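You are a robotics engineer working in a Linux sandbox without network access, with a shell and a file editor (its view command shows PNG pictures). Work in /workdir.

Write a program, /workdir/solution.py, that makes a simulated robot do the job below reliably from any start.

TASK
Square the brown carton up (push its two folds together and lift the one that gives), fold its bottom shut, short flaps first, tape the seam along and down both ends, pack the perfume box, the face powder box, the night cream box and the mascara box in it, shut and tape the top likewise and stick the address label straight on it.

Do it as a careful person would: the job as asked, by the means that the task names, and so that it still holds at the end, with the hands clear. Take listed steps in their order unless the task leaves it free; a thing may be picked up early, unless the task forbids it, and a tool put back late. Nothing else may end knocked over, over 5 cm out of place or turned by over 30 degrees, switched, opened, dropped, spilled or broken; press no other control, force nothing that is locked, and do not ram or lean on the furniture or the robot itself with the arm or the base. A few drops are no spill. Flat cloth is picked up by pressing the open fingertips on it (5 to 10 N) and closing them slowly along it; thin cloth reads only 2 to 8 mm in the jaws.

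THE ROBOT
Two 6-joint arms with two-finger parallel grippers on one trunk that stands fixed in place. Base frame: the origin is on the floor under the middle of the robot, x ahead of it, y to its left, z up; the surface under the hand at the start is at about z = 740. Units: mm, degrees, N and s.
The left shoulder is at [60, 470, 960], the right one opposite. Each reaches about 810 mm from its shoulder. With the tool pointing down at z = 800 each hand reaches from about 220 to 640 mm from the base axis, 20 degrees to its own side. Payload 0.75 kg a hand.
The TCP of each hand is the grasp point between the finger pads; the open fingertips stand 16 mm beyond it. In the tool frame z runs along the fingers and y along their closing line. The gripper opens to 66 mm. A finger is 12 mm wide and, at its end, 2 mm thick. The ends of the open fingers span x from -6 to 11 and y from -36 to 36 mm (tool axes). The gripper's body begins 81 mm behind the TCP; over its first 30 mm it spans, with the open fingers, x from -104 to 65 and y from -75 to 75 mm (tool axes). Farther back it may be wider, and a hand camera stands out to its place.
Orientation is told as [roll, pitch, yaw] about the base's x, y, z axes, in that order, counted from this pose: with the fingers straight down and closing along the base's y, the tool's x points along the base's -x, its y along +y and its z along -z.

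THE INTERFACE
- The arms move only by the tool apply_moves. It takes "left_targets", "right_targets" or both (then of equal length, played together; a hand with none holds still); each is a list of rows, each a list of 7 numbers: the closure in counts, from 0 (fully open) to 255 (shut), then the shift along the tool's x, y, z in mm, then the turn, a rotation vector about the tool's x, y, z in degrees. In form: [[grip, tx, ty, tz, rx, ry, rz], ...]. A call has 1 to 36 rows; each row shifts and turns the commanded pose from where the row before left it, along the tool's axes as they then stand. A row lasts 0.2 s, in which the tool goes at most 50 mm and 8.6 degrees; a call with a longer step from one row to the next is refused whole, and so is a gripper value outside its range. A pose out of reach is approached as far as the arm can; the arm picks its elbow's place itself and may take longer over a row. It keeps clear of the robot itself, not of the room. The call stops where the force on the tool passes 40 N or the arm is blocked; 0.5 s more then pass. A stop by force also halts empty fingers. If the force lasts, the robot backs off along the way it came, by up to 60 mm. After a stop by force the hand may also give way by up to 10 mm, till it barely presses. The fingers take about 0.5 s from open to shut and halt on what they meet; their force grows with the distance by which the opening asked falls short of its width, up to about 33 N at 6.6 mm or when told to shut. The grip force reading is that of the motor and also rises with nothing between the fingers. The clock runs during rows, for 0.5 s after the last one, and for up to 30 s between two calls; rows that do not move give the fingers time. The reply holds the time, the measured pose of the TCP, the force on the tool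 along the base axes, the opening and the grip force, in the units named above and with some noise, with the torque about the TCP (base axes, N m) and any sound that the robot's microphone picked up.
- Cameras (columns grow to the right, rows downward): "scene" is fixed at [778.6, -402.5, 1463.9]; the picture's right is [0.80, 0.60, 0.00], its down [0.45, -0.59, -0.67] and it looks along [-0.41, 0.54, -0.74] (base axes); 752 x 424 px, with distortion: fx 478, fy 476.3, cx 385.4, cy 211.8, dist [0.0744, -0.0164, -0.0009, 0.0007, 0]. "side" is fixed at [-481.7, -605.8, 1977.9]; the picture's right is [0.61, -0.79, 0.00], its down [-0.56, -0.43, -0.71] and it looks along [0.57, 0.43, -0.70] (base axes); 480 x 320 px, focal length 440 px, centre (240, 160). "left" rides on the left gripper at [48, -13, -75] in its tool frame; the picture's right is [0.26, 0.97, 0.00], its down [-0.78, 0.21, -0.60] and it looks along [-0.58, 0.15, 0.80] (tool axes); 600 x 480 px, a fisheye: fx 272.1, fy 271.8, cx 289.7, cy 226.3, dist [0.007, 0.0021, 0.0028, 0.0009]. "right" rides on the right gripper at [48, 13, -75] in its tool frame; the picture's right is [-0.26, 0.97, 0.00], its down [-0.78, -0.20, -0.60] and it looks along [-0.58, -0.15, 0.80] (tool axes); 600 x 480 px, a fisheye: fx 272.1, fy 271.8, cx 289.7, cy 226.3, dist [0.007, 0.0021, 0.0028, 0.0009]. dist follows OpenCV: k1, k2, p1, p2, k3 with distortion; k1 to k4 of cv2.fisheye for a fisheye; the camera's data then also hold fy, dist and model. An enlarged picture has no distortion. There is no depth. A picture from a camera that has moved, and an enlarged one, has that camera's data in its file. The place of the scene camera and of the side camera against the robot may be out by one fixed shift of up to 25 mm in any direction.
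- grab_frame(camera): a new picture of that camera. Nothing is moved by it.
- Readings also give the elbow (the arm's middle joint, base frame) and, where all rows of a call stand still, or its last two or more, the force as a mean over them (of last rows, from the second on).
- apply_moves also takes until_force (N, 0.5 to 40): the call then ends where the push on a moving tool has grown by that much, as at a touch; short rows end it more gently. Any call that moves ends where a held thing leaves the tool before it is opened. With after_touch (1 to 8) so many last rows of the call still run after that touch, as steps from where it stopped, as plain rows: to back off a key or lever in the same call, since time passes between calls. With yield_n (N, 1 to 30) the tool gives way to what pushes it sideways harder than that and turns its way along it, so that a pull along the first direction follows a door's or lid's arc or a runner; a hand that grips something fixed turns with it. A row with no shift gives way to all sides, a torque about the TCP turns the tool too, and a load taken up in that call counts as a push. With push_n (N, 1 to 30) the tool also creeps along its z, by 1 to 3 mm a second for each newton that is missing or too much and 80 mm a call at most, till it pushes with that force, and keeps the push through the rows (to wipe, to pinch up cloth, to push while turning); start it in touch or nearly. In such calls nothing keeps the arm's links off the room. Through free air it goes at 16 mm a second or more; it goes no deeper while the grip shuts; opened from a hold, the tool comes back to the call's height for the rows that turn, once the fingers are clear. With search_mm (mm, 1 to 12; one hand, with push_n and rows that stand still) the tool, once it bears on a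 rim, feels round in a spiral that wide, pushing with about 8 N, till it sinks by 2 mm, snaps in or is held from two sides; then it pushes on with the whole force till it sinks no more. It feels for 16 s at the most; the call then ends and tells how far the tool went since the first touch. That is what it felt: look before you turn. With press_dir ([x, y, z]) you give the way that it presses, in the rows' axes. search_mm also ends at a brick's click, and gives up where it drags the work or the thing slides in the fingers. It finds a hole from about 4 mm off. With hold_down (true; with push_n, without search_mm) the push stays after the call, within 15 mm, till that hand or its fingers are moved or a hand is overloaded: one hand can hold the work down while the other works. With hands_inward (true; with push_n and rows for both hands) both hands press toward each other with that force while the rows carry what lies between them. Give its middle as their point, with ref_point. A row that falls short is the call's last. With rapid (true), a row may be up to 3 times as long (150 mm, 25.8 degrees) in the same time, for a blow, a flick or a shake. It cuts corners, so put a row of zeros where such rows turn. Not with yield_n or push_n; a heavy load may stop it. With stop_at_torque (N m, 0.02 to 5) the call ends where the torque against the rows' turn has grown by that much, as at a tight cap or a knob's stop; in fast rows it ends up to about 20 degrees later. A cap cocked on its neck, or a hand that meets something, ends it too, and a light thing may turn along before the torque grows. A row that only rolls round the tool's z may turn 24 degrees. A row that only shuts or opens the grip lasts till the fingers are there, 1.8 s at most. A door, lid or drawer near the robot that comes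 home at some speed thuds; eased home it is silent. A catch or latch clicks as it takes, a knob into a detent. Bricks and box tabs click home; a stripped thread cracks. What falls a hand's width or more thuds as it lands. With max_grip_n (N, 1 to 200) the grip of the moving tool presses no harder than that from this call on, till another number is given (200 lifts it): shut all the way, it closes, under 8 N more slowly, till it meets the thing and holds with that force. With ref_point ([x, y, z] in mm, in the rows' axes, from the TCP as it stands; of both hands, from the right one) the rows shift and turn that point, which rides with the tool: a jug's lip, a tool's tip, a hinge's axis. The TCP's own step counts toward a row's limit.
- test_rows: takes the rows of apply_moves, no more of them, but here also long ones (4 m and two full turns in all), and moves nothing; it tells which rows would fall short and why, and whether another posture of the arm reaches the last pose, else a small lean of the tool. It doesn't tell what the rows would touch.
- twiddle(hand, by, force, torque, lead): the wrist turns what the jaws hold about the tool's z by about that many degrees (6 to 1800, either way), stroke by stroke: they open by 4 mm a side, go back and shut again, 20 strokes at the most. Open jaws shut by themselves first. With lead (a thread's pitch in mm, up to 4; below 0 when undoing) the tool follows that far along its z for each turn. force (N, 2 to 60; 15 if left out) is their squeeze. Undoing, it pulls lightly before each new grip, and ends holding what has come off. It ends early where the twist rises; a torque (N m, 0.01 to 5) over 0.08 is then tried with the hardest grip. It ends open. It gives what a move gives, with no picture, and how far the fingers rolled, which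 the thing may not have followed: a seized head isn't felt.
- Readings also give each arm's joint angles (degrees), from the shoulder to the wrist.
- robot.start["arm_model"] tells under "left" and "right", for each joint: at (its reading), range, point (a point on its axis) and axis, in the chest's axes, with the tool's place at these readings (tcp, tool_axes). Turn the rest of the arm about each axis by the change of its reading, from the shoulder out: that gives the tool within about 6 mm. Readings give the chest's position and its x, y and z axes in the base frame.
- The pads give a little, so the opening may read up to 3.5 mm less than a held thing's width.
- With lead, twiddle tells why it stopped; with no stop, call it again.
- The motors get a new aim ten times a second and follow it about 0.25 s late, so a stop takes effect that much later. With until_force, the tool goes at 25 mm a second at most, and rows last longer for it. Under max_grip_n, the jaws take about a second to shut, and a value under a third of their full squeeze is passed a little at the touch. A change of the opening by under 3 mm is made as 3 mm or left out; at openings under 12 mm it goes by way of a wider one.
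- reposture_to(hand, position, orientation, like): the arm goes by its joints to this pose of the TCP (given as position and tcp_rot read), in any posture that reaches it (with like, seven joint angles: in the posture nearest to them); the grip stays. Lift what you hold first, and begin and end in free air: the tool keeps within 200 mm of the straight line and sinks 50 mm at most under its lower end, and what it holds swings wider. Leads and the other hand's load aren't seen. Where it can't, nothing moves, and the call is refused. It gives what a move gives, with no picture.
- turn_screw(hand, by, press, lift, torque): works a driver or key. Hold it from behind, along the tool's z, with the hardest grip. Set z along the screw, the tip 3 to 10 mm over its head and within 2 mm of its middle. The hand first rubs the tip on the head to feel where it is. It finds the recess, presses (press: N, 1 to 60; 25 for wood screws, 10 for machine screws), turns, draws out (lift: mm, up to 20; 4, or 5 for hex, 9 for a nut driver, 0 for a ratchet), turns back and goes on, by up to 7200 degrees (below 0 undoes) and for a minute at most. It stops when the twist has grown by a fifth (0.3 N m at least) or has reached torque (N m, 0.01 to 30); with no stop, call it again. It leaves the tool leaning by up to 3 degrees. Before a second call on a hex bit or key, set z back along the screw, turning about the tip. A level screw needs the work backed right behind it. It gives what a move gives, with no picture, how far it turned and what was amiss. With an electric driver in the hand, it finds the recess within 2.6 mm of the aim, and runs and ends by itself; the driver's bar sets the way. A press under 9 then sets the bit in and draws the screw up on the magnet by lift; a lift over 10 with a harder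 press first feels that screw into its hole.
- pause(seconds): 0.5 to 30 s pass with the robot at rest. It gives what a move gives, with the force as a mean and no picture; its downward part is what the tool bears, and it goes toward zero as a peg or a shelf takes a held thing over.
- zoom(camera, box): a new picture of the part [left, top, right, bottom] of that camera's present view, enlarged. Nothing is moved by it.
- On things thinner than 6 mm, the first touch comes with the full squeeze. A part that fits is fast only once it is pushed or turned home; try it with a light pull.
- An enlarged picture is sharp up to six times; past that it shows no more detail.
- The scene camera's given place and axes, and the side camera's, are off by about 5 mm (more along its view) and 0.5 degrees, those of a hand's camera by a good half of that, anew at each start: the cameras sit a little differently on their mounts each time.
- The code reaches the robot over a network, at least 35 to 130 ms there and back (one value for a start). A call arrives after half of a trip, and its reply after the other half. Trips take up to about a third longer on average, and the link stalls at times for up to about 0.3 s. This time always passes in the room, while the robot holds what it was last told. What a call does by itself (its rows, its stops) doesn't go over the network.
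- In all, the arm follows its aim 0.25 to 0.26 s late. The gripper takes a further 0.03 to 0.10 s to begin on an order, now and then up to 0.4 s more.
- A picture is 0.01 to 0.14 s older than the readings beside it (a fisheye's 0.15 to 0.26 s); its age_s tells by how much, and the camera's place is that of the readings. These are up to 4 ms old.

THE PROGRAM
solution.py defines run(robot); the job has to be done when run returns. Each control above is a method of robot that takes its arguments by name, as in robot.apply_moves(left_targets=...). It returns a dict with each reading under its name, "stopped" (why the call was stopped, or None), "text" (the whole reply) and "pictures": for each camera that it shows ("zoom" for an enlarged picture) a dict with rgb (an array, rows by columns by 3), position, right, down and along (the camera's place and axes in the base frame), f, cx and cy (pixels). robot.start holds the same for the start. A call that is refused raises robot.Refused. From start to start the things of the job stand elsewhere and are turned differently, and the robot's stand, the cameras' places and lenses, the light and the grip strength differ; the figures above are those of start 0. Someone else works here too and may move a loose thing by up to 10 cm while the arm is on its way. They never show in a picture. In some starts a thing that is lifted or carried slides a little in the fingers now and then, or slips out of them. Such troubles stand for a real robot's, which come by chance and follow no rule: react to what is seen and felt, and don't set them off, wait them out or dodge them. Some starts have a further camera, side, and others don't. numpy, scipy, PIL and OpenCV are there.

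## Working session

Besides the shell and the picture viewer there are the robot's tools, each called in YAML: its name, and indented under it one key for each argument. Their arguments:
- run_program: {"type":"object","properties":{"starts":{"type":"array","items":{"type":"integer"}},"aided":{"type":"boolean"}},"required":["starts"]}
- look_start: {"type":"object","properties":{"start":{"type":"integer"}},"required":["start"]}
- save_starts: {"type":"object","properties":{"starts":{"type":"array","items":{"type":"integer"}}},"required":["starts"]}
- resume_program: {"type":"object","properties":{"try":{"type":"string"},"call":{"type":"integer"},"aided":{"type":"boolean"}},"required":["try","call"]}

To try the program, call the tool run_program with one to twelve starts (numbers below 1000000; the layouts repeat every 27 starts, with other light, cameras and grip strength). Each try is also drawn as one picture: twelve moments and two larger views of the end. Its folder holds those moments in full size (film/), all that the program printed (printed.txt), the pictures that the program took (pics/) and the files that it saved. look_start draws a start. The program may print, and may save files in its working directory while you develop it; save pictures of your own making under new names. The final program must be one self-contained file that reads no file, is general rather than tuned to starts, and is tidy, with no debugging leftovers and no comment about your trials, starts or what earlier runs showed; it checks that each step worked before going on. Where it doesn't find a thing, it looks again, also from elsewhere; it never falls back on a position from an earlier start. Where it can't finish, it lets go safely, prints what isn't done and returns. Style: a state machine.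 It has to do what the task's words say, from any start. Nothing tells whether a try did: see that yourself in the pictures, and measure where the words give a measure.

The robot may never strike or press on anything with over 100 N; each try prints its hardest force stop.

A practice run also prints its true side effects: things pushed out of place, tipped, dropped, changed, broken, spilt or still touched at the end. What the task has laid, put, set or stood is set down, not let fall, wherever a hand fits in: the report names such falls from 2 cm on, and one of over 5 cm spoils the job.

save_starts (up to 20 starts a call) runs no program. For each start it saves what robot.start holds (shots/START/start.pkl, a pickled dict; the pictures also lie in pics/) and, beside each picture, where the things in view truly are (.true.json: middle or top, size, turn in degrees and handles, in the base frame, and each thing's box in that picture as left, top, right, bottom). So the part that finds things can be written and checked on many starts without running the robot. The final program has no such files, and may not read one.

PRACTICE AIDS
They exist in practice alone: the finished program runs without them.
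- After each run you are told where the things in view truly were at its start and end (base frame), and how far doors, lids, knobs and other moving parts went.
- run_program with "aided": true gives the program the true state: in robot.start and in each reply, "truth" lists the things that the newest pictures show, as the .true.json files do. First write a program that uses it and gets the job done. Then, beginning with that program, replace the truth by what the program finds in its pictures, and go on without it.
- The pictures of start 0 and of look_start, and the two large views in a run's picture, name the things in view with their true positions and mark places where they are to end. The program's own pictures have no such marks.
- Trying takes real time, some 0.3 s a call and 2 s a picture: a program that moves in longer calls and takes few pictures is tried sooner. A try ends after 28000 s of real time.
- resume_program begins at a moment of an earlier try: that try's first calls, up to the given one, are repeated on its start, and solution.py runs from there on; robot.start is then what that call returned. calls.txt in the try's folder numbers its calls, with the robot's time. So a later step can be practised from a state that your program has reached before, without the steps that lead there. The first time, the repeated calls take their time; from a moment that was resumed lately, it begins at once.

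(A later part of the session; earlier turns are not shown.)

```bash
cd /workdir; cat dev/p_5ways.py dev/p_5yplan.py
```

```text
# ---------------------------------------------------------------- the hands' ways

TIP, CORNER = vec(4, 0, 16), vec(-1, 0, 16)      # of the fingertips, in the tool's frame
OPEN, SHUT = 0, 255
RIGHT, FAR, LEFT, NEAR = ALL_FLAPS = range(4)
ON_FLAPS, ON_BOTTOM = 116.0, 47.4      # height of the carton's middle as it stands on the one or the other
LID = LONG_HINGE + CARD      # from the middle up to the face of the shut flaps


def leaning(azimuth, lean):
    """The direction downward that leans so far toward an azimuth."""
    return rot(azimuth * EZ) @ vec(sind(lean), 0, -cosd(lean))


def touch(point, z, x=-EZ, tip=TIP):
    """The tool with its fingertip at a point and its fingers along z."""
    return Pose(point, tool_axes(z, x)) @ Pose(-vec(tip))


def stepped(keys, n):
    """Rows of numbers that go from key to key, in n steps each."""
    return [vec(a) + (vec(b) - vec(a)) * (i + 1) / n for a, b in zip(keys, keys[1:]) for i in range(n)]


BOX_LEANS = 0, 15, 28, 36, 42, 48


def box_grip(box, lean, turn=0.0, shift=None):
    """The tool's pose on a box, in the frame of its foot; fingers that lean toward its x take a long box by its near end."""
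    shift = -np.ptp(box.size[:2]) * min(lean / 60, 0.52) if shift is None else shift
    hand = Pose((shift, 0, box.size[2] / 2 + 4), rot(-lean * EY) @ TOOL_DOWN) @ Pose((-4, 0, -10))
    return Pose(R=rot(turn * EZ)) @ hand


def nudging(arm, box, side, turn, swing):
    """Shut fingers that turn a box by pushing on the end of one of its four sides, in the frame of its foot, and where that leaves it."""
    along, out = np.roll(box.size[:2], side) / 2
    end, heading = np.sign(turn) * (along - 8), bearing(arm, box.place) + swing
    pivot = -(along ** 2 + out ** 2) / 3.5 / end * EX
    hands = []
    for angle in np.linspace(0, turn, 5):
        frame = box.foot @ Pose(R=rot(90 * side * EZ)) @ Pose().turned(angle * EZ, pivot)
        behind = max(-frame.R[:, 1] @ rot(heading * EZ) @ EX, 0)      # there the finger's back meets the upper edge
        point = frame @ vec(end, -out - (4 + 11 * behind if angle else 12), box.size[2] - 10)
        lean = np.interp(distance(arm, point), (600, 680, 700, 725), (10, 32, 40, 49))
        hands.append(box.foot.inv() @ touch(point, leaning(heading, lean)))
    return from_above(hands[0], 45) + hands[1:] + [hands[-1].shifted(30 * EZ)], box.at((*frame.p[:2], box.place[2] + 0.8 * turn))


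def distance(arm, point):
    """How far a point is from the arm's shoulder, seen from above."""
    return np.linalg.norm(point[:2] - arm.points[1][:2])


def bearing(arm, point):
    """The direction from the arm's shoulder to a point."""
    return np.degrees(np.arctan2(point[1] - arm.points[1][1], point[0] - arm.points[1][0]))


def from_above(pose, height=60.0):
    return [pose.shifted(height * EZ), pose]


def off_the_table(hand):
    """The hand's pose, raised if its fingertips would press on the table."""
    return hand.shifted(max(TABLE - swept([hand], 20)[:, 2].min(), 0) * EZ)


def head_on(pose, *backs):
    return [pose.back(d) for d in backs] + [pose]


def drag_offset(arm, start, end):
    return vec(-26, 97, 0) if arm.side > 0 else -100 * rot(bearing(arm, (start + end) / 2) * EZ) @ EX


def dragging(arm, start, end, offset, lean):
    """A fingertip on the flat carton, this far off its middle at half way, as that goes from one place to another."""
    middle = lying((start + end) / 2, TABLE + 10)
    spot = middle.p + offset
    n = int(max(np.linalg.norm((end - start)[:2]) / 12, abs(end[2] - start[2]) / 6)) + 1
    return [touch(lying(x, TABLE + 10) @ (middle.inv() @ spot), leaning(bearing(arm, spot), lean))
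            for x in [start] + stepped([start, end], n)]


FOLD_JAWS = 12.0      # with one finger on the table, the other then meets the right fold at its hinge
FOLD_TIPS = vec(CORNER, (4, FOLD_JAWS / 2 + 2, 16))
SQUARING = [(2, 16, 0, 23, 35), (8, 16, 0, 23, 35), (16, 15, 0.5, 23, 35), (30, 13.5, 2, 27, 35), (45, 10.5, 3.5, 38, 36),
            (60, 8, 4, 40, 39), (75, 6, 4.5, 40, 42), (90, 4, 5.5, 42, 44), (104, 2.5, 7, 45, 46)]
"""Shear, push along and down, lean of the left and of the right hand."""
OVERBENDING = [(104, 2, 7, 0), (120, 1, 7, 0), (137, 0, 6, 0), (137, 0, 6, 0), (118, 0, 2, 0), (100, 0, 0, 10), (90, 0, 0, 40)]
"""Shear, push along and down, and how far the finger is off the carton."""


def squaring(key, rests=(4.3, 9.2), folds=(170, -170)):
    """Both hands at the flat carton, as the right one lifts its fold; they began at these heights and places."""
    shear, _, _, lean_left, lean_right = key
    lifted = (rot(-shear * EX) - rot(-2 * EX)) @ vec(0, -WIDTH, 0)
    return (touch((0, folds[0], rests[0] + 10 * (sind(lean_left) - sind(23))), leaning(-90, lean_left), -EZ, FOLD_TIPS[0]),
            touch((0, folds[1], rests[1]) + lifted, leaning(90, lean_right), -EX, FOLD_TIPS[1]))


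def overbending(key, fold=170):
    """The left hand on the upper wall of the lying carton, whose left fold is at this place."""
    shear, _, _, off = key
    return touch((0, fold - 150 - WIDTH * cosd(shear), 8 + WIDTH * sind(shear) + off), leaning(-90, 32), tip=vec(10, 0, 16))


def round_the_top(fold=170):
    """The left hand from its fold to above the upper wall."""
    below = [touch((0, fold + y, z), leaning(-90, 45), tip=CORNER) for y, z in ((12, 16), (52, 100), (60, 170))]
    return below + [overbending((104, 0, 0, 25), fold)]


def flap_frame(which, angle):
    """An upper flap in the carton's frame: x along its hinge, y inward, z from the hinge to the free edge."""
    turn = rot(90 * which * EZ)
    return Pose(turn @ vec(0, -(WIDTH, LENGTH)[which % 2] / 2, (LONG_HINGE, SHORT_HINGE)[which % 2]), turn @ rot(-angle * EX))


def flap_grip(which, angle, along=-70.0, lean=50.0, reach=50.0):
    """The tool's pose with a long flap between its fingers."""
    return flap_frame(which, angle) @ Pose((along, -1.7, reach), tool_axes(leaning(0, lean), -EZ))


CREASED, SPRUNG = 33.0, 14.0      # a short flap is first bent this far, and springs back to here
TRAPPING, AJAR = 65.0, 32.0      # a long flap keeps both short ones level at this angle, and springs back to here
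HALF_OPEN = 47.0      # a flap that has been folded down springs back to here


def creasing(which, angle, shear=90.0):
    """The left hand on a short flap, leaning from its own side."""
    side = 1 if which == NEAR else -1
    return flap_grip(which, angle, 10 * side, 13 * side, 56).turned((shear - 90) * EZ, flap_frame(which, 0).p)


def on_flap(which, angle, along, reach, off):
    """A point off an upper flap's outer face."""
    return flap_frame(which, angle) @ vec(along, -CARD - off, reach)


def into_flap(which, angle, newtons):
    return newtons * flap_frame(which, angle).R[:, 1]


FOLDING = [(CREASED, 5), (50, 4.5), (68, 3.5), (90, 2.5), (104, 2.5), (92, 1.5)]      # a short flap's angle and the push it takes


def held_wall(shear):
    """From the middle of the sheared carton to where it would be if it were square, its right wall staying put."""
    return Pose(WIDTH / 2 * (EY - vec(cosd(shear), sind(shear), 0)))


def lifting_grip(angle=0.0):
    """The right hand on the flap by which it stands the carton up."""
    return flap_grip(RIGHT, angle, -35, 45, 56)


def on_far_flap(angle, off=0.0, back=0.0):
    """The left hand, open along the seam, with its far finger on the far flap; it may be moved back along the seam."""
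    point = on_flap(FAR, angle, 15, 52, off)
    return touch(point - (back + 33 + 2 * sind(min(angle, 90))) * EX, leaning(-90, 8), -EY)


def on_near_flap(angle, off=0.0):
    point = on_flap(NEAR, angle, -15, np.interp(angle, (50, 90), (52, 43)), off + 3.5)
    return touch(point, leaning(0, 50))


def on_left_flap(angle, off=0.0):
    """The left hand, shut, on the left flap or beside it; a flap that leans out meets the fingers with its edge."""
    point = on_flap(LEFT, angle, 20, 52, 2 - min(angle, 0) / 5)
    return touch(point + off * EY, leaning(-115, 38))


def straddling(angle=90.0, along=50.0):
    """The right hand, open, as it pushes the right flap down and lands with a finger on each long flap."""
    point = on_flap(RIGHT, angle, along, 52, 0)
    return touch(point + 18 * EY, leaning(58, 48))


def beside_seam():
    """The right hand, open, on the right flap and out of the gun's way."""
    return touch((10, -59, LID), leaning(84, 58))


def tongs(arm, off=0.0, along=-57.0):
    """A hand, half open, with both fingertips on a long wall; at this corner it stays higher than the feeder as the carton tips."""
    return touch((along, arm.side * (WIDTH / 2 + CARD + off), 33), -arm.side * EY)


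GUN_GRIP = Pose((47, 0, -11), TOOL_DOWN)      # in the gun's frame
ROLLER, ROLLER_RADIUS, ROLL_RIM = vec(234.2, -32.8, 0), 12.5, vec(120, 80.5, -26)
GUN_LOAD = 0.33, GUN_GRIP.inv() @ vec(132, 12, 0)
ENDS = LENGTH / 2 + CARD + ROLLER_RADIUS      # the roller's middle as it runs on an end wall
TOP = LID + ROLLER_RADIUS      # and on the shut flaps


def slipped(x):
    """The hand's pose on the gun after that has shifted and turned in the fingers."""
    return GUN_GRIP @ Pose().turned(x[3:], (4, 0, -11)).shifted(x[:3])


def gun_at(s, z, tilt, swing=2.0):
    """The gun in the carton's frame, its roller on the seam's line and its handle raised by the tilt.

    At the near end it is swung a little, which keeps the forearm's roll off its stop."""
    axes = np.stack([-vec(cosd(tilt), 0, sind(tilt)), vec(-sind(tilt), 0, cosd(tilt)), EY], 1)
    return Pose((s, 0, z), rot(np.interp(s, (-ENDS - 14, -ENDS, -55), (-swing - 3, -swing, 0)) * EZ) @ axes) @ Pose(-ROLLER)


def gun_rising(gun, slide):
    """The gun as it is rolled up over the rim of its tape, which keeps its weight off the fingers."""
    return [(gun @ Pose().turned(-80 * t * EX, ROLL_RIM)).shifted(-slide * t * EY) for t in np.linspace(0, 1, 19)]


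def gun_aloft(gun):
    """The gun upright and nose down, above the place where it lay."""
    hand = lying(place_of(gun)) @ gun_at(0, 0, 50) @ GUN_GRIP
    return Pose((*np.minimum((gun @ GUN_GRIP.p)[:2], (400, 350)), TABLE + 370), hand.R) @ GUN_GRIP.inv()


LEG = 45.0      # of tape down each end
AGAINST_THE_END = [(-ENDS, LID - LEG, 80, newtons, 0) for newtons in (4, 7, 7)]
UP_THE_END = [(-ENDS, LID - 28, 80, 7, 2.5), (-ENDS, LID - 11, 80, 7, 3)]
ONTO_THE_LID = [(-ENDS, LID + 2, 80, 2, 3), (-ENDS + 2, LID + 20, 80, 0, 3), (-98, LID + 18, 80, 1, 1), (-94, TOP, 80, 2, -4),
                (-82, TOP, 80, 2, -6)]
ALONG_THE_SEAM = [(s, TOP, tilt, 2, -6) for s, tilt in ((-60, 78), (-35, 74), (-10, 67), (15, 58), (40, 49), (60, 41), (78, 32), (95, 24))]
OVER_THE_EDGE = [(99, TOP, 22, 2, 0), (ENDS + 4, TOP, 20, 1, 0), (ENDS + 3, LID - 9, 20, 0, -1.5), (ENDS, LID - 10, 20, -7, -1.5)]
CUTTING = [(ENDS, LID - LEG, 20, -2, 0), (ENDS + 2, LID - LEG + 3, 45, -2, 0), (ENDS + 8, LID - LEG + 6, 62, -2, 0),
           (ENDS + 40, LID - LEG + 14, 62, 0, 0)]
"""The roller's place along the seam and its height, the gun's tilt, and the roller's push along the seam and upward."""
TAPING = [(-ENDS - 14, LID + 40, 80), (-ENDS - 14, LID - LEG, 80)] + [
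    key[:3] for key in AGAINST_THE_END + UP_THE_END + ONTO_THE_LID + ALONG_THE_SEAM + OVER_THE_EDGE + CUTTING]


def tipping(share):
    """The carton's middle, from where it stood on its flaps to where it lies on its far end."""
    return Pose((0, 0, np.interp(share, (0, 0.25, 0.75, 1), (ON_FLAPS, 160, 160, LENGTH / 2 + CARD))),
                rot(np.interp(share, (0.15, 0.85), (0, 90)) * EY))


def righting(share):
    """The middle of the carton, now with its open end up, from where it lay on one end to where it stands."""
    return Pose((0, 0, np.interp(share, (0, 0.2, 0.6, 0.8, 1), (LENGTH / 2 + CARD, 130, 125, 75, ON_BOTTOM + 2))),
                rot(np.interp(share, (0.15, 0.85), (-90, 0)) * EY))


def righting_grip(angle=0.0, lean=45.0):
    """The left hand on the flap by which it sets the carton on its bottom."""
    return flap_grip(LEFT, angle, -55, lean, 54) @ Pose(R=rot(180 * EZ))


def spreading(angle, off=0.0):
    """The right hand, shut, inside the right flap."""
    point = on_flap(RIGHT, angle, 0, 52, -CARD - 3 - off)
    return touch(point, leaning(15, 42))


SPREAD, WIDE = -75.0, -37.0      # the long flaps are bent out this far, and spring back to here
FLOOR = 2 * CARD - ON_BOTTOM
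PACKING = {"perfume box": (-34, 0, 14), "face powder box": (45, 14, 0), "night cream box": (45, 14, 0), "mascara box": (-34, 0, 14)}
"""Where along the seam each box's pile is; the hand's lean and its shift along the box."""


def packing_grip(box, turn=0.0):
    _, lean, shift = PACKING[box.name]
    return box_grip(box, lean, turn, shift)


LABEL_PLACE = Pose((0, -FLAP / 2, LID), rot(180 * EZ))      # in the carton's frame


def label_grip(lean, azimuth=0.0, roll=1, height=0.0):
    """The right hand with the label's free edge between its fingertips, in the label's frame."""
    return touch((9, 0, height), leaning(180 + azimuth, 90 - lean), roll * rot(azimuth * EZ) @ EY)


def labelling(azimuth, roll):
    """The right hand as it comes down with the label, lays it on and slides off it."""
    hands = [label_grip(27, azimuth, roll, height) for height in (60, 28, 5)]
    return hands + [hands[-1].back(50)]


def on_label(along, height=0.0):
    """The left hand with both fingertips on the label."""
    return LABEL_PLACE @ touch((along, 0, height), leaning(0, 15), EZ)


# ---------------------------------------------------------------- sharing out the table

def station_work(left, right):
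    """Each hand's poses at the station, in its frame, and the balls of the carton and the gun as they move there."""
    poses, things = {left: [], right: []}, []
    for middle, wide in ((Pose(ON_FLAPS * EZ), 0), (Pose(ON_BOTTOM * EZ), WIDE)):
        guns = [middle @ gun_at(*key) for key in TAPING[::2] + TAPING[-4:]]
        poses[left] += [gun @ GUN_GRIP for gun in guns]
        poses[left] += [middle @ p for p in (creasing(FAR, 0), on_far_flap(SPRUNG, 25), on_far_flap(108), on_left_flap(wide, 25), on_left_flap(90))]
        poses[right] += [middle @ p for p in (on_near_flap(0, 25), on_near_flap(108), straddling(), beside_seam(),
                                              flap_grip(RIGHT, wide, lean=60), flap_grip(RIGHT, TRAPPING, lean=60))]
        things += carton_blocks(middle, up=(2 * wide, 0, 2 * wide, 0), down=(90 * bool(wide),) * 4)
        things += [block for gun in guns for block in gun_blocks(gun)]
    poses[left] += [tipping(0) @ tongs(left, 15), righting(1) @ righting_grip(SPREAD)]
    poses[right] += [tipping(0) @ tongs(right, 15), tipping(0) @ lifting_grip(), righting(1) @ spreading(0), righting(1) @ spreading(SPREAD)]
    return poses, balls_of(things)


def turning_work(left, right):
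    """The same for turning the carton over."""
    shares = np.linspace(0.5, 1, 5)
    poses = {arm: [tipping(share) @ tongs(arm, 15) for share in shares] for arm in (left, right)}
    poses[left].append(righting(0) @ righting_grip())
    return poses, balls_of([block for share in shares for block in carton_blocks(tipping(share), up=(90,) * 4)])


def squaring_work(left, right):
    """The same for squaring the carton and taking it up, in the frame of the flat carton."""
    poses = dict(zip((left, right), map(list, zip(*[squaring(key, folds=(178, -178)) for key in SQUARING]))))
    poses[left] += round_the_top()
    poses[right] += [lying_middle(Pose((x, 0, 0)), 90) @ lifting_grip() for x in (-45, 0)]
    rising = [block for shear in (*range(10, 50, 4), 135) for block in flat_carton(Pose(-8 * EY), shear)]
    return poses, balls_of(flat_carton(Pose()) + rising)


class Work:
    """What a piece of work sweeps, to be tried at several places."""

    def __init__(self, poses, balls):
        self.poses = poses
        self.balls = thinned(np.vstack([balls] + [swept(p, 30) for p in poses.values()]))

    def at(self, place):
        return placed(lying(place), self.balls)

    def slack(self, place):
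        frame = lying(place)
        return min(arm.slack(frame @ pose) for arm, poses in self.poses.items() for pose in poses)


class Plan:
    """Where the carton is squared, where it is packed, how it gets there and where the boxes wait."""

    def __init__(self, rig, room, edge, flat, gun):
        self.rig, self.room, self.edge = rig, room, edge
        packing, opening_up, turning = (Work(*work(*rig.arms)) for work in (station_work, squaring_work, turning_work))
        self.station = self.best(product(range(375, 490, 10), range(30, 200, 15), range(14, 33, 2)), (395, 90, 24),
                                 lambda x: self.station_margins(x, packing))
        self.square = self.best(product(range(400, 550, 10), range(-15, 125, 15), range(-20, 21, 5)), (490, 40, 0),
                                lambda x: self.square_margins(x, opening_up))
        self.turning = self.best(product(range(400, 520, 10), range(0, 150, 15), range(0, 31, 6)), self.station,
                                 lambda x: self.turning_margins(x, turning))
        self.open_carton = Group(carton_blocks(lying(self.station, TABLE + ON_BOTTOM), up=(WIDE, 0, WIDE, 0)))
        stops = self.drag_stops(flat)
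        hands = [hand for arm in rig.arms for leg in zip(stops, stops[1:]) for hand in dragging(arm, *leg, drag_offset(arm, *leg), 13)]
        self.busy = np.vstack([packing.at(self.station), opening_up.at(self.square), turning.at(self.turning),
                               self.gun_sweep(gun, self.slide(gun)), self.drag_sweep(stops), swept(hands)])
        self.busy = self.busy[self.busy[:, 2] - self.busy[:, 3] < TABLE + 70]

    @staticmethod
    def best(places, liked, margins):
        """The place whose least margin is greatest, and that lies near the one liked."""
        def cost(x):
            return 0.04 * np.linalg.norm((vec(x) - liked) * (1, 1, 3))

        best, worth = None, -np.inf
        for place in sorted(places, key=cost):
            least = 15.0
            for margin in margins(vec(place)):
                least = min(least, margin)
                if least - cost(place) <= worth:
                    break
            else:
                best, worth = vec(place), least - cost(place)
        print("   best", best, vec(list(margins(best))).round(), Room.worst)  # DEV
        return best

    def station_margins(self, place, packing):
        left = self.rig.left
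        near, far = (lying(place, TABLE + z) @ gun_at(*key[:3]) @ GUN_GRIP for z, key in ((ON_BOTTOM, AGAINST_THE_END[0]), (ON_FLAPS, CUTTING[0])))
        yield place[0] - self.edge - 55
        yield 540 - np.hypot(*left.wrist(far)[:2]) - 0.2 * (105 - place[1])      # farther out the shoulder does not lift the gun
        yield max([3 * (172 - q[3] % 360 + min(left.offset[3], 0)) for q in left.postures(near) if q[4] > 0] + [-99])
        yield packing.slack(place) - 5
        yield self.room.free(packing.at(place))

    def square_margins(self, place, work):
        yield place[0] - self.edge - 95
        yield work.slack(place) - 20
        yield self.room.free(work.at(place))
        hand = lying_middle(lying(place), 85) @ held_wall(85) @ lifting_grip()
        yield 15 if self.rig.right.entries(dense([hand.shifted((-45, 0, 50)), hand.shifted(-45 * EX), hand, hand.shifted(130 * EZ)])) else -30

    def turning_margins(self, place, work):
        yield place[0] - self.edge - 110
        yield work.slack(place) - 10
        yield self.room.free(work.at(place))

    def slide(self, gun):
        """How far the gun has to be drawn away from the wall as it is raised."""
        return next((s for s in range(60, 220, 20) if gap(self.room.blocks["wall"], self.gun_sweep(gun, s)) > 20), 220)

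    @staticmethod
    def gun_sweep(gun, slide):
        poses = gun_rising(gun, slide)
        poses = poses[::3] + sample(poses[-1], [gun_aloft(gun)], 40, 15)
        return np.vstack([swept([p @ GUN_GRIP for p in poses], 66)] + [balls_of(gun_blocks(p)) for p in poses])

    @staticmethod
    def drag_sweep(stops):
        rim = shell(-116, 116, -172, 172, 10, 10, 15)
        rim = rim[(np.abs(rim[:, :2]) > (115, 171)).any(1)]
        return np.vstack([placed(lying(x), rim) for a, b in zip(stops, stops[1:])
                          for x in stepped([a, b], int(np.abs((b - a) * (1, 1, 3)).max() / 12) + 1)])

    def drag_stops(self, flat):
        """The places by way of which the flat carton gets to where it is squared."""
        goal = vec(*self.square[:2], flat[2] + wrap(self.square[2] - flat[2]))

        def by_way_of(p):
            return [flat, vec(*p, flat[2]), vec(*p, goal[2]), goal]

        ways = [[flat, goal]] + [by_way_of(p) for p in product(np.arange(self.edge + 70, 560, 20), range(-80, 171, 25))]
        way = max(ways, key=lambda way: min(self.room.free(self.drag_sweep(way), ("table", "carton")), 12)
                  - 0.02 * np.linalg.norm(np.diff(way, axis=0)[:, :2], axis=1).sum() - 0.3 * len(way))
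        return [flat] + [stop for a, b in zip(way, way[1:]) for stop in stepped([a, b], int(abs(b[2] - a[2]) / 60) + 1)]

    def grip_room(self, arm, box):
        """By how much the arm's best grip on a box is within its reach and clear of other things."""
        hands = [box.foot @ box_grip(box, *way) for way in product(BOX_LEANS, box.turns)]
        return max(min(arm.slack(hand) - 14, self.room.free(swept([hand], 66), (box.name, "table", "carton")) + 2) for hand in hands)

    def pushes(self, arm, box):
        """The pushes after which the arm has more room to grip a box, the best first."""
        pushes = [nudging(arm, box, side, share * box.period, swing) for share in (0.4, -0.4, 0.25, -0.25, 0.1, -0.1)
                  for side in range(0, 4, box.period // 90) for swing in (0, 15, -15, 28, -28)]
        gains = vec([self.grip_room(arm, pushed) for _, pushed in pushes]) - self.grip_room(arm, box)
        Plan.tried = pushes; print("   room", self.grip_room(arm, box), "gains", np.sort(gains.round())[::-5])  # DEV
        return [pushes[i][0] for i in np.argsort(-gains, kind="stable") if gains[i] > 3]

    def hand_room(self, box, grip, *things):
        """How much room the left hand has for this grip on a box, with these things in place of the carton."""
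        hand = box.foot @ grip
        balls = swept(head_on(hand, 45), 66)
        bent = max([q[4] - 10 for q in self.rig.left.postures(hand) if abs(q[5]) < 160] + [-99])
        return min(bent, self.rig.left.slack(hand) - 15, self.room.free(balls, (box.name, "table", "carton")),
                   *[gap(thing, balls) - 8 for thing in things])

    def packing_room(self, box):
        return max(self.hand_room(box, packing_grip(box, turn), self.open_carton) for turn in box.turns)

    def waiting_room(self, box, *grips):
        """By how much a box keeps out of the work, and leaves room to pack it and for these other grips."""
        yield corners([box])[:, 0].min() - self.edge - 5
        yield self.rig.left.slack(box.foot @ box_grip(box, 0)) - 25
        yield gap(box, self.busy)
        yield self.room.free(balls_of([box]), (box.name, "table", "carton")) - 8
        yield self.packing_room(box)
        yield from (self.hand_room(box, grip) for grip in grips)

    def waiting_place(self, box, grip):
        places = [(x, y, bearing(self.rig.left, (x, y)) + turn)
                  for x, y, turn in product(range(250, 660, 15), range(120, 640, 15), (0, -40, 40, -80, 80))]
        return box.at(self.best(places, (330, 450, 0), lambda x: self.waiting_room(box.at(x), grip)))
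```

```bash
cd /workdir; cat dev/p_4scout.py; cat dev/harness.py
```

```text
# ---------------------------------------------------------------- finding things

BOXES = {"perfume box": ("purple", vec(80, 46, 34)), "night cream box": ("blue", vec(50, 50, 36)),
         "face powder box": ("pink", vec(54, 54, 24)), "mascara box": ("grey", vec(85, 24, 22))}
LABEL, LABEL_Z = vec(40, 60, 0.2), TABLE + 75.5      # its x points off the feeder
ON_FLAT = TABLE + 11      # the top of the flat carton
GUN_Z = TABLE + 29      # the gun's frame: at its handle, x toward the nose, z up as it lies
AREA = vec(200, -560), vec(640, 1280)      # the part of the table that is mapped: corner and extent
SURVEY = [(30, 60, 150), (30, 120, 120), (45, 90, -30), (45, 120, -30), (15, 150, -90),      # tilt, azimuth, roll
          (30, 150, -150), (30, -150, 180), (45, 180, 30)]
BESIDE = [(400, 320, 20, 150), (570, 320, 20, 150), (460, 500, 20, -150), (430, 580, 10, 180, -80), (620, 580, 15, 180, -80)]
MISFIT = vec(1, 0.7, 0.8, 2, 1.2, 4, 2, 2, 2, 0.25, 0.25, 0.25)      # usual size of joint offsets and camera skew


def find_flat(sight):
    """The flat carton in a single picture: (x, y, yaw), the edges found and the share of them that agrees."""
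    points = level(*AREA, 6.0, TABLE + 8)
    guess, _ = scan(sight.shows("card", points) - sight.shows("table", points), AREA[0], 6.0, (230, 340), ring=25)

    def shape(x):
        return flat_carton(lying(x, TABLE + x[3]) @ Pose(R=rot((x[4], x[5], 0))))

    x, share, _ = fit([sight], shape, np.r_[guess, 0, 0, 0], (20, 20, 8, 15, 4, 4), "card", (20, 12, 6, 3))
    return x[:3], Match(sight, shape(x), "card", 3), share


def turn_to_slit(sights, place):
    """Of the two ways round of the flat carton, the one whose dark slits the pictures show."""
    line = vec([(x, 30, 8) for x in (-105, -90, -75, -60, 60, 75, 90, 105)])
    across = line[:, None] + np.arange(-5, 6)[:, None] * EY

    def darkness(yaw):
        shades = [s.pick(s.tone, s.project(lying((*place[:2], yaw)) @ across))[..., 2] for s in sights]
        return np.median([np.ptp(shade, axis=1) for shade in shades])

    return vec(*place[:2], wrap(max((place[2], place[2] + 180), key=darkness)))


def search_carton(sights, shape, guess):
    """The numbers for a shape of the carton, moved and turned to where the pictures show card and no table."""
    x = vec(guess)
    points = lying(x).inv() @ balls_of(shape(x))[::3, :3]

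    def worth(place):
        there = lying(place) @ points
        return sum(np.mean(s.shows("card", there) - 4 * s.shows("table", there)) for s in sights)

    for pitch in (24.0, 8.0, 3.0):
        x[:3] = max((x[:3] + vec(step) * (pitch, pitch, pitch / 3) for step in product(range(-5, 6), repeat=3)
                     if pitch > 20 or np.abs(step).max() < 3), key=worth)
    return x


def calibrate(arms, sights):
    """Find the arms' joint offsets and camera skews from pictures of the flat carton.

    Returns the carton's place and, for each picture, the share of its outline that agrees."""
    places, matches, _ = zip(*[find_flat(s) for s in sights])
    yaws = vec(places)[:, 2]
    middle = min(yaws, key=lambda yaw: np.abs(wrap(yaws - yaw, 180)).sum())
    place = vec(*np.median(places, 0)[:2], middle)
    same_way = np.abs(wrap(yaws - middle)) < 90

    def settle(p):
        for arm, misfit in zip(arms, p[3:].reshape(2, 12) * MISFIT):
            arm.offset, arm.skew = np.split(misfit, 2)
        for s in sights:
            s.place()
        return [corners(flat_carton(lying(place + p[:3] + (0, 0, turn)))) for turn in (180, 0)]

    def residuals(p, scale):
        ways = settle(p)
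        return np.concatenate([softened(m.misses(ways[int(way)]), scale) / 2.5 for m, way in zip(matches, same_way)] + [p[3:]])

    p = np.zeros(27)
    for scale in (3.0, 1.5, 1.0):
        p = least_squares(residuals, p, args=(scale,), max_nfev=15).x
        settle(p)
        place, p[:3] = turn_to_slit(sights, place + p[:3]), 0
        shape, same_way = flat_carton(lying(place)), np.ones(len(sights), bool)
        matches = [Match(s, shape, "card", 3) for s in sights]
    return place, vec([np.sum(np.abs(m.misses(corners(shape))) < 1.5) / (len(m.a) + m.doubts + 10) for m in matches])


def table_ends(sights):
    """The x of the table's near edge and the y of its left end."""
    floor = level(*AREA, 4.0, TABLE)
    bare = solid(sights, floor, 2) == 0
    near = np.percentile(bare[:, np.abs(floor[0, :, 1]) < 400].argmax(0), 25)
    left = np.percentile(bare[int(near) + 5:int(near) + 80, ::-1].argmax(1), 15)
    return AREA[0][0] + 4 * near, floor[0, -1, 1] - 4 * left


def wall_beyond(end):
    return Block(Pose((500, end + 115, 1000)), (2000, 200, 1000))


class Clutter:
    """All else on the table: what no picture could see through."""

    PITCH, LOW = 8.0, 112.0

    def __init__(self, sights, known, edge, end):
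        floor = level(*AREA, self.PITCH, TABLE)
        taken = (solid(sights, floor, 2) > 0) & (floor[..., 0] > edge + 12) & (floor[..., 1] < end - 12)
        for block in known:
            taken &= block.distance(floor * (1, 1, 0) + (0, 0, block.pose.p[2])) > 6 + 0.4 * block.size[2]
        taken, height = binary_opening(taken, np.ones((2, 2))), np.zeros(taken.shape)
        for z in np.arange(8, self.LOW + 1, 8):
            taken &= solid(sights, floor + z * EZ, 2) > 0
            height[taken] = z + 4
        for i in range(1, len(height)):      # what is taller, like the poster, leans back
            height[i, taken[i]] = np.maximum(height[i - 1] + 1.95 * self.PITCH, 80)[taken[i]]
        self.height = height
        filled = height[..., None] > np.arange(0, 400, self.PITCH)
        self.field = np.float32(distance_transform_edt(~filled) - distance_transform_edt(filled) - 0.5 + filled) * self.PITCH

    def distance(self, points):
        cells = (points - (*AREA[0], TABLE)) / self.PITCH
        beyond = np.linalg.norm(cells - np.clip(cells, 0, vec(self.field.shape) - 1), axis=-1)
        return map_coordinates(self.field, np.moveaxis(cells, -1, 0), order=1, mode="nearest") + beyond * self.PITCH


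class Box(Block):
    """One of the boxes to be packed, at a place (x, y, yaw) on the table or the flat carton; it may lie on its side."""

    def __init__(self, name, place=(0, 0, 0), z=TABLE, tipped=False):
        self.name, self.place, self.z, self.tipped = name, vec(place), z, tipped
        self.foot, self.ground = lying(place, z), "table" if z == TABLE else "card"
        self.colour, size = BOXES[name]
        size = size[[0, 2, 1]] if tipped else size
        self.period = 90 if size[0] == size[1] else 180      # the turn after which it looks the same
        self.turns = range(0, 360, self.period)
        super().__init__(lying(place, z + size[2] / 2), size)

    def at(self, place, z=TABLE):
        return Box(self.name, place, z, self.tipped)

    def fitted(self, sights):
        """The box where the pictures show it, and the share of its outline that agrees."""
        place, share, _ = fit(sights, lambda x: [self.at(x, self.z)], self.place, (10, 10, 15),
                              "not " + self.ground, (9, 5, 3), 4.0, self.ground)
        return self.at(place, self.z), share

    def found(self, sights, others, area):
        """The same after a search of this area, leaving out where the other blocks are."""
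        points = level(*area, 3.0, self.pose.p[2])
        votes = np.mean([s.shows(self.colour, points) for s in sights], 0)
        body, above = (solid(sights, p) * solid(sights, p, 1, self.ground) for p in (points, points + (self.size[2] / 2 + 32) * EZ))
        for block in others:
            body *= block.distance(points * (1, 1, 0) + (0, 0, block.pose.p[2])) > 4
        score, best = body * (1 - above) * (0.3 + np.minimum(2 * votes, 1)), (self, 0.0)
        for _ in range(3):
            guess = self.at(scan(np.float32(score), area[0], 3.0, self.size[:2])[0], self.z)
            box, share = max((guess.at(guess.place + (0, 0, turn), self.z).fitted(sights) for turn in (0, 30, -30)), key=lambda fit: fit[1])
            inside = box.distance(points) < 0
            if votes[inside].sum() > 0.1 * inside.sum() and share > best[1]:
                best = box, share
            if best[1] > 0.75:
                break
            score[guess.distance(points) < 5] = 0
        return best


def fit_label(sights, guess, z=LABEL_Z, reaches=(8, 5, 3)):
    return fit(sights, lambda x: [Block(lying(x, z), LABEL)], guess, (8, 8, 10), "white", reaches, 3.0, "not white")


def feeder_blocks(label):
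    return [Block(lying(label, TABLE + 38) @ Pose((-66, 0, 0)), (110, 120, 76)), Block(lying(label, LABEL_Z), LABEL + (4, 4, 10))]


def find_label(sights, area):
    """Search the pictures for the label that hangs over the feeder's edge."""
    points = level(*area, 3.0, LABEL_Z)
    white, above, below = (np.mean([s.shows("white", points + z * EZ) for s in sights], 0) for z in (0, 45, -45))
    score = np.float32((white - np.maximum(above, below)) * solid(sights, points))
    best = None, 0.0
    for _ in range(6):
        guess, _ = scan(score, area[0], 3.0, LABEL[:2])
        score[Block(lying(guess, LABEL_Z), LABEL).distance(points) < 15] = 0
        place, share, _ = fit_label(sights, guess)
        for way in (place, place + (0, 0, 180)):
            body = feeder_blocks(way)[0].pose @ level((-40, -45), (81, 91), 10.0, 10)
            if solid(sights, body, 2).mean() > 0.9 and share > best[1]:
                best = way, share
    return best


def gun_reds(pose):
    """The red parts of the tape gun: its rounded handle and the hub of its roll."""
    handle = [Block(pose @ Pose((4, 0, 0)), (128, *section)) for section in ((21.5, 23), (17, 31), (10, 34))]
    return handle + [Block(pose @ Pose((127, 27.2, 25), rot(a * EZ)), (75.6, 15, 0.5)) for a in np.arange(0, 180, 22.5)]


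def gun_blocks(pose):
    return [Block(pose @ Pose((4, 0, -6)), (130, 24, 46)), Block(pose @ Pose((127, 27, 0)), (108, 108, 58)),
            Block(pose @ Pose((205, -10, 0), rot(-45 * EZ)), (100, 45, 58))]


def fit_gun(sights, guess, reaches=(10, 6, 3)):
    return fit(sights, lambda x: gun_reds(lying(x, GUN_Z)), guess, (10, 10, 6), "red", reaches, 4.0, "not red")


def find_gun(sights, area):
    """Search the pictures for the red hub, then for the handle beside it."""
    def redness(points):
        votes = vec([s.shows("red", points) for s in sights]).sum(0)
        return np.float32(votes / (votes + 0.5 + 3 * sum(s.shows("table", points) for s in sights)))

    hub, _ = scan(redness(level(*area, 4.0, GUN_Z + 25)), area[0], 4.0, (64, 64), (0,))
    places = [place_of(lying((*hub[:2], yaw)) @ Pose((-127, -27, 0))) for yaw in range(0, 360, 3)]
    handle = level((-55, -6), (115, 13), 6.0, 5)
    return fit_gun(sights, max(places, key=lambda x: redness(lying(x, GUN_Z) @ handle).mean()))[:2]


class Scout:
    """Takes the hand cameras to where they see."""

    def __init__(self, rig, room):
        self.rig, self.room = rig, room

    def shot(self, arm):
        self.rig.note(self.rig.robot.pause(seconds=0.5))
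        return Sight(self.rig.robot.grab_frame(camera=arm.name)["pictures"][arm.name], arm)

    @staticmethod
    def looking(arm, target, distance, tilt, azimuth, roll):
        """The tool pose whose camera looks at the target past the fingertips; angles count toward the arm's own side."""
        away = rot(arm.side * azimuth * EZ) @ vec(sind(tilt), 0, cosd(tilt))
        back = rot(arm.side * roll * EZ) @ ((arm.points[1] - target) * (1, 1, 0))
        return Pose(target + distance * away, tool_axes(-away, x=back) @ rot(16 * EY)) @ Pose((-48, 13 * arm.side, 75))

    def look(self, arm, target, distance, tilt, azimuth, roll=0):
        """A picture of the target from about there, as a list; it is empty if the arm cannot get there."""
        other = self.room.partner(arm)
        for lean, swing, spin in sorted(product((0, 12, -12, 24), (0, 20, -20, 45, -45), (0, 30, -30, 70, -70)),
                                        key=lambda change: np.abs(change) @ (2, 1.5, 1)):
            hand = self.looking(arm, vec(target), distance, tilt + lean, azimuth + swing, roll + spin)
            for q in arm.postures(hand) if hand.back(arm.lengths[2]).p[0] > 160 else ():      # nearer, the wrist would meet the trunk
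                if 20 < q[4] < 120 and q[1] < 56 and np.abs(q[[3, 5]]).max() < 165 and self.room.clearance(arm, [q], 66, other) > 25:
                    try:
                        self.room.travel(arm, q, 0)
                    except Trouble:
                        return []
                    return [self.shot(arm)]
        return []

    def look_round(self, arms, target, views, distance=300):
        """Pictures of the target by these arms, one after the other, each of which ends parked."""
        sights = []
        self.park(*arms)
        for arm in arms:
            for view in views:
                sights += self.look(arm, target, distance, *view)
            self.park(arm)
        return sights

    def park(self, *arms):
        for arm in arms:
            if np.abs(arm.q_goal - PARK).max() > 5:
                self.room.travel(arm, PARK)

    def survey(self):
        """Pictures from all round the flat carton, and of the table to both sides."""
        self.park(*self.rig.arms)
        round_carton, beside, middle = [], [], None
        for arm in self.rig.arms:
            for x, y, *view in BESIDE[:5 if arm.side > 0 else 3]:
                beside += self.look(arm, (x, y * arm.side, TABLE), 340, *view)
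            for x, y in ((440, 60), (520, 0), (400, 200)) if middle is None else ():
                found = [find_flat(s) for s in self.look(arm, (x, y * arm.side, TABLE), 340, 25, 110)]
                if found and found[0][2] > 0.6:
                    middle = vec(*found[0][0][:2], TABLE)
                    break
            if middle is None:
                raise Trouble("the flat carton is not to be seen")
            for view in SURVEY:
                round_carton += self.look(arm, middle, 285, *view)
            self.park(arm)
        return round_carton, beside


# ---- dev only
import pickle, time, os, glob, io, traceback
np.set_printoptions(precision=1,suppress=True,linewidth=220)
Pose.__repr__=lambda s:'%s z%s y%s'%(s.p.round(1),(s.R[:,2]*100).round(),(s.R[:,1]*100).round())
class Dev:
    """wraps the robot: counts calls, keeps pictures and truth"""
    def __init__(s,robot): s.r=robot; s.start=robot.start; s.Refused=robot.Refused; s.n=0; s.T={}; s.shots=[]; s.heard=[]; s.t=0; s.said=[]
    def __getattr__(s,k):
        f=getattr(s.r,k)
        def call(**a):
            s.n+=1; r=f(**a); s.t=r.get('time_s',s.t)
            if r.get('pictures') and r.get('truth'): s.last={t['name'].replace('brown carton','c'):t for t in r['truth']}; s.T.update(s.last)
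            s.heard+=[l.replace('heard: ','') for l in r.get('text','').split('\n') if l.startswith('heard')]
            if r.get('stopped'): print('   [%d stop: %s]'%(s.n,str(r['stopped'])[:70]))
            return r
        return call
class Saver(pickle.Pickler):
    def persistent_id(s,o):
        if isinstance(o,type) and globals().get(o.__name__) is o: return o.__name__
        if isinstance(o,Dev): return 'DEV'
class Loader(pickle.Unpickler):
    def persistent_load(s,k): return globals()[k]
_sight=Sight.__init__
def sight(self,picture,arm):
    _sight(self,picture,arm)
    self.png,self.meta,self.w=cv2.imencode('.png',picture['rgb'])[1],{k:v for k,v in picture.items() if k!='rgb'},arm.width
    if 'DEV' in globals(): DEV.shots.append(dict(n=DEV.n,state=JOB.state,arm=arm.name,q=arm.q.copy(),reading=(arm.reading.p,arm.reading.R),offset=arm.offset.copy(),skew=arm.skew.copy(),width=arm.width,tone=arm.table_tone,
        meta={k:v for k,v in picture.items() if k!='rgb'},png=self.png,truth=getattr(DEV,'last',{})))
Sight.__init__=sight
def _get(s): return s.png,s.meta,s.arm,s.q,s.mount,s.hidden.astype(bool).tobytes()[:0],s.w
def _set(s,v): s.later=v
def wake(s):
    png,meta,arm,q,mount,_,w=s.later; keep=arm.q,arm.width; arm.q,arm.width=q,w; _sight(s,dict(meta,rgb=cv2.imdecode(png,1)),arm); arm.q,arm.width=keep; s.mount=mount; s.place(); s.png,s.meta,s.w=png,meta,w
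Sight.__getstate__=_get; Sight.__setstate__=_set
def heard():
    h=DEV.heard[:]; DEV.heard.clear(); return h
def TT(cams=('scene','side')):
    T={}
    for c in cams:
        try: DEV.last={}; DEV.grab_frame(camera=c); T.update(DEV.last)
        except DEV.Refused: pass
        if sum(k.startswith('c ') for k in T)>6: break
    return T
def szoom(P,half=50,cam='scene'):
    u,v=JOB.views[cam].project(vec(P)); w,h=(752,424) if cam=='scene' else (480,320); u=np.clip(u,half*1.3,w-half*1.3); v=np.clip(v,half,h-half)
    DEV.last={}; DEV.zoom(camera=cam,box=[int(u-half*1.3),int(v-half),int(u+half*1.3),int(v+half)]); return DEV.last
CP={'left wall':(101.7,0,0),'right wall':(-101.7,0,0),'back wall':(0,71.7,0)}
CV={'left bottom flap':(100,0,-42),'right bottom flap':(-100,0,-42),'left top flap':(100,0,42),'right top flap':(-100,0,42),
    'front bottom flap':(0,-70,-46),'back bottom flap':(0,70,-46),'front top flap':(0,-70,46),'back top flap':(0,70,46)}
def cpose(T):
    A=[];B=[]
    for k,p in CP.items():
        if 'c '+k in T: A.append(p);B.append(T['c '+k]['centre'])
    for k,p in CV.items():
        if 'c '+k in T: A.append(p);B.append(T['c '+k]['pivot'])
    if 'c' in T: A.append((0,-71.7,0));B.append(T['c']['centre'])
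    if len(A)<3: return Pose()
    A=vec(A);B=vec(B); R=Rotation.align_vectors(B-B.mean(0),A-A.mean(0))[0].as_matrix()
    return Pose(B.mean(0)-R@A.mean(0),R)
def flaps(T): return ' '.join('%s=%d'%(''.join(w[0] for w in n.split()[1:3]),round(float(str(t['now']).split()[0]))) for n,t in sorted(T.items()) if 'now' in t and n.startswith('c '))
def tell(tag='',T=None):
    T=TT() if T is None else T; c=cpose(T); print('  T',tag,c.p.round(),'hd %.1f up %.2f'%(wrap(place_of(c)[2],180),c.R[2,2]),flaps(T),*heard())
    return T
def truecarton(job,T):
    c=cpose(T)
    if c.R[:,2]@job.carton.R[:,2]<0: c=c@Pose(R=rot((180,0,0)))
    if c.R[:,0]@job.carton.R[:,0]<0: c=c@Pose(R=rot((0,0,180)))
    return c
def check_carton(job,T=None):
    T=T or TT(); d=job.carton.inv()@truecarton(job,T); print('  true-seen',d.p,rotvec(d.R),flaps(T))
def report(job,tag,zoom=0):
    T=TT(('side',))
    if len(T)<9: T=TT(('scene',))|T
    if zoom: szoom(job.carton.p+(0,0,50),zoom)
    d=job.carton.inv()@truecarton(job,T); k='b' if not job.turned else 't'
    print('  R',tag,'moved',d.p.round(),rotvec(d.R).round(),*[w for w in flaps(T).split() if w[1]==k or w[:2]=='lw'],*[a.name[0]+' %s F%s w%.1f'%((job.carton.R.T@(a.pose.p-a.goal.p)).round(),(job.carton.R.T@a.force).round(),a.width) for a in job.rig.arms if a.pose.p[2]<TABLE+300],*heard())
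def snapshot(job):
    b=io.BytesIO(); Saver(b).dump(job); pickle.dump((DEV.n,DEV.t,job.state,np.r_[job.left.q,job.right.q],job.start_id),open('snap_%03d.key'%DEV.n,'wb')); open('snap_%03d.job'%DEV.n,'wb').write(b.getvalue())
def restore(robot):
    q=np.r_[robot.start['left_joint angles'],robot.start['right_joint angles']][[0,1,3,4,5,6,7,8,10,11,12,13]] if 'left_joint angles' in robot.start else None
    best=None
    for f in sorted(glob.glob('/workdir/runs/*/snap_*.key'))[::-1]:
        n,t,state,qq,sid=pickle.load(open(f,'rb')); d=abs(t-robot.start['time_s'])*.3+np.abs(q-qq).sum()
        if best is None or d<best[0]-.01: best=d,f,n,t
    print('restored',best); DEV.n,DEV.t=best[2:]
    job=Loader(open(best[1][:-3]+'job','rb')).load()
    for k,v in Job(DEV).__dict__.items() if 'arm_model' in robot.start else (('troubles',Counter()),('taken',{}),('strokes',0),('holding',dict.fromkeys(job.rig.arms))):
        if k not in job.__dict__: setattr(job,k,dict.fromkeys(job.rig.arms) if k=='holding' else v)
    job.__dict__.pop('gun_grip',None)
    if job.state=='tape': job.state='start_tape'
    if not hasattr(job,'to_do'): job.to_do=[]
    if not hasattr(job.rig,'heard'): job.rig.heard=Counter()
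    if not hasattr(job,'stance'): job.stance=Pose(ON_FLAPS*EZ)
    if hasattr(job,'plan'): job.plan.__dict__.pop('slide',None)
    for x in getattr(job,'sights',[]): wake(x)
    if hasattr(job,'gun') and not hasattr(job,'gun_home'): job.gun_home=job.gun
    if not hasattr(job,'piles'): job.piles=Counter()
    if not hasattr(job,'boxes'): job.boxes={}
    for n,b in list(job.boxes.items()):
        if isinstance(b,Pose): job.note_box(Box(n,place_of(b),b.p[2]))
    for a in job.rig.arms:
        if not hasattr(a,'friction'): a.friction=vec(0.1, 0.65, 0.39, 0.14, 0.17, 0.17)
    return job
END=None; FIRST=None; LOUD=False
def before(job): pass
def after(job): pass
def run(robot):
    global DEV,JOB
    DEV=Dev(robot)
    if robot.start['time_s']>1: JOB=restore(robot); JOB.rig.note(robot.start)
    else:
        JOB=Job(DEV); JOB.start_id=0; JOB.views={k:View(v) for k,v in robot.start['pictures'].items()}
        for v in JOB.views.values(): v.rgb=None
    if FIRST: JOB.state=FIRST
    try:
        before(JOB)
        while JOB.state!=END and JOB.state!='done':
            t0=time.process_time(); print('== %s (call %d, %.0f s)'%(JOB.state,DEV.n,DEV.t))
            if hasattr(JOB,'advance'): JOB.advance()
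            else: JOB.state=getattr(JOB,JOB.state)()
            JOB.rig.note(DEV.pause(seconds=.5)); snapshot(JOB); after(JOB)
            if time.process_time()-t0>15: print('   cpu',round(time.process_time()-t0))
        print('== end at %s (call %d, %.0f s)'%(JOB.state,DEV.n,DEV.t),len(JOB.to_do),'to do')
    except Exception: print(''.join(l for l in traceback.format_exc().splitlines(1) if '^' not in l and '~~' not in l)[-600:],'call',DEV.n)
    pickle.dump(dict(shots=DEV.shots,start={k:v for k,v in robot.start.items() if k!='pictures'},offs=[(a.offset,a.skew) for a in JOB.rig.arms]),open('shots.pkl','wb')); print('-'*2100)
def chop(every=4,zoom=0,upto=99):
    """report inside Job.press"""
    press=Job.press
    def p(self,rows):
        n=max(map(len,rows.values()))
        for k,i in enumerate(range(0,n,every)):
            if k>=upto: raise KeyError
            press(self,{a:r[min(i,len(r)-1):i+every] for a,r in rows.items()}); report(self,'row %d'%(i+every),zoom)
    Job.press=p
def trueroller(job,T):
    t=T.get('red tape gun')
    if not t or not t.get('handles'): return None
    h,c=job.carton.inv()@vec([t['handles'][0],t['centre']]); d=c-h; a=np.degrees(np.arctan2(-d[2],-d[0]))
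    e=gun_at(0,0,0).R@vec(93.4,17.2,0); al=a-np.degrees(np.arctan2(-e[2],-e[0]))
    r=c-gun_at(0,0,al)@vec(93.4,17.2,0); r[1]=c[1]+d[1]*1.45
    return np.r_[r,wrap(al)]
def I(v): return '('+' '.join('%d'%round(x) for x in np.ravel(v))+')'
def gunrep(job,key,zoom=0):
    T=dict(getattr(DEV,'last',{})); L=job.left; G=job.carton.inv()@L.pose@slipped(job.slip).inv(); t=trueroller(job,T)
    F=vec(key[3],0,key[4])-job.carton.R.T@(L.pose@job.gun_grip.inv()@ROLLER-L.goal@job.gun_grip.inv()@ROLLER)/(5.5 if key[2]>50 else 3.2,3,2.5 if key[2]>50 else 4.5)
    print('  G',I(key),'seen',I([*(G@ROLLER),np.degrees(np.arctan2(-G.R[2,0],-G.R[0,0]))]),'true',t is not None and I(t),'F %.1f %.1f'%(F[0],F[2]),'w',L.width,'slip',I(job.slip[[0,2,4,5]]),round(job.share*100),*heard())
    if zoom: szoom(job.carton@G@ROLLER,zoom)
def labelrep(job,tag,half=22):
    R=job.right; P=R.pose@vec(4,0,25) if tag not in('out','L off','end') else job.carton@LABEL_PLACE.p
    T={}
    for c in ('scene','side'):
        try: T.update(szoom(P,half if c=='scene' else half*.7,c))
        except Exception: pass
    t=T.get('address label'); print('  L',tag,'w',R.width,t and ('in tool',R.pose.inv()@vec(t['centre']),'on carton',job.carton.inv()@vec(t['centre']),'yaw %.1f'%wrap(t['yaw']-place_of(job.carton)[2]),'tilt',t['tilt'],t['size'],t.get('foot_top_z')),'dev',(R.pose.p-R.goal.p).round(),R.force,*heard())

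def packrep(job,box):
    s=job.scout.shot(job.left); t=getattr(DEV,'last',{}).get(box.name); b,share=box.fitted([s])
    top=box.foot@level(-box.size[:2]*.4,box.size[:2]*.8,3.,box.size[2])
    print('  P',box.name,'colour %.2f'%s.shows(box.colour,top).mean(),'fit',b.place-box.place,round(share,2),t and ('true',box.pose.inv()@vec(t['centre']),t['tilt']),*heard())
```

```bash
cd /workdir; grep -n "^==" runs/120_start93/printed.txt | head -70; ls runs | tail -30; du -sh runs
```

```text
1:== survey (call 0, 0 s)
3:== find_things (call 86, 161 s)
14:== clear (call 87, 162 s)
22:== back_off (call 100, 184 s)
23:== search_box (call 103, 190 s)
25:== clear (call 115, 213 s)
33:== back_off (call 129, 249 s)
34:== search_box (call 132, 254 s)
36:== clear (call 141, 274 s)
41:== clear (call 160, 307 s)
46:== back_off (call 172, 330 s)
47:== search_box (call 175, 336 s)
49:== clear (call 187, 364 s)
54:== search_box (call 194, 383 s)
56:== clear (call 206, 411 s)
61:== search_box (call 216, 437 s)
63:== clear (call 231, 469 s)
67:== clear (call 253, 514 s)
72:== clear (call 273, 554 s)
76:== clear (call 292, 587 s)
81:== clear (call 313, 633 s)
82:== drag (call 314, 634 s)
87:== drag (call 329, 676 s)
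89:== square (call 340, 708 s)
98:== stand_up (call 357, 759 s)
105:== crease_flaps (call 388, 835 s)
114:== fold_short_flaps (call 428, 911 s)
120:== hold_short_flaps (call 456, 972 s)
127:== trap_short_flaps (call 479, 1012 s)
132:== fold_long_flaps (call 490, 1041 s)
137:== shut_lid (call 514, 1082 s)
142:== take_gun (call 533, 1126 s)
145:== start_tape (call 547, 1156 s)
157:== run_tape (call 589, 1212 s)
183:== put_gun_back (call 667, 1318 s)
185:== check_tape (call 678, 1344 s)
191:== back_off (call 703, 1398 s)
192:== press_left_flap (call 704, 1400 s)
196:== shut_lid (call 725, 1446 s)
201:== take_gun (call 743, 1489 s)
204:== start_tape (call 757, 1519 s)
216:== run_tape (call 797, 1568 s)
239:== put_gun_back (call 866, 1665 s)
241:== check_tape (call 877, 1688 s)
245:== tip_over (call 900, 1746 s)
252:== set_upright (call 923, 1801 s)
263:== pack (call 980, 1928 s)
270:== pack (call 1017, 2004 s)
275:== pack (call 1037, 2041 s)
280:== pack (call 1061, 2083 s)
285:== pack (call 1086, 2128 s)
286:== crease_flaps (call 1087, 2129 s)
295:== fold_short_flaps (call 1122, 2195 s)
301:== hold_short_flaps (call 1150, 2258 s)
308:== trap_short_flaps (call 1176, 2308 s)
313:== fold_long_flaps (call 1189, 2339 s)
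318:== shut_lid (call 1217, 2383 s)
324:== take_gun (call 1249, 2458 s)
327:== start_tape (call 1265, 2489 s)
339:== run_tape (call 1307, 2538 s)
361:== put_gun_back (call 1373, 2628 s)
363:== check_tape (call 1384, 2651 s)
369:== back_off (call 1409, 2709 s)
370:== press_left_flap (call 1410, 2711 s)
374:== shut_lid (call 1431, 2756 s)
379:== take_gun (call 1449, 2798 s)
382:== start_tape (call 1462, 2827 s)
394:== run_tape (call 1503, 2875 s)
416:== put_gun_back (call 1569, 2965 s)
418:== check_tape (call 1580, 2988 s)
113_start77
115_start27
115_start31
115_start56
115_start57
115_start69
115_start77
116_start77
117_start77
118_start27
118_start31
118_start39
118_start56
118_start57
118_start59
118_start77
118_start79
119_start39
120_start81
120_start84
120_start86
120_start88
120_start89
120_start90
120_start91
120_start92
120_start93
120_start94
120_start95
120_start96
5.2G	runs
```

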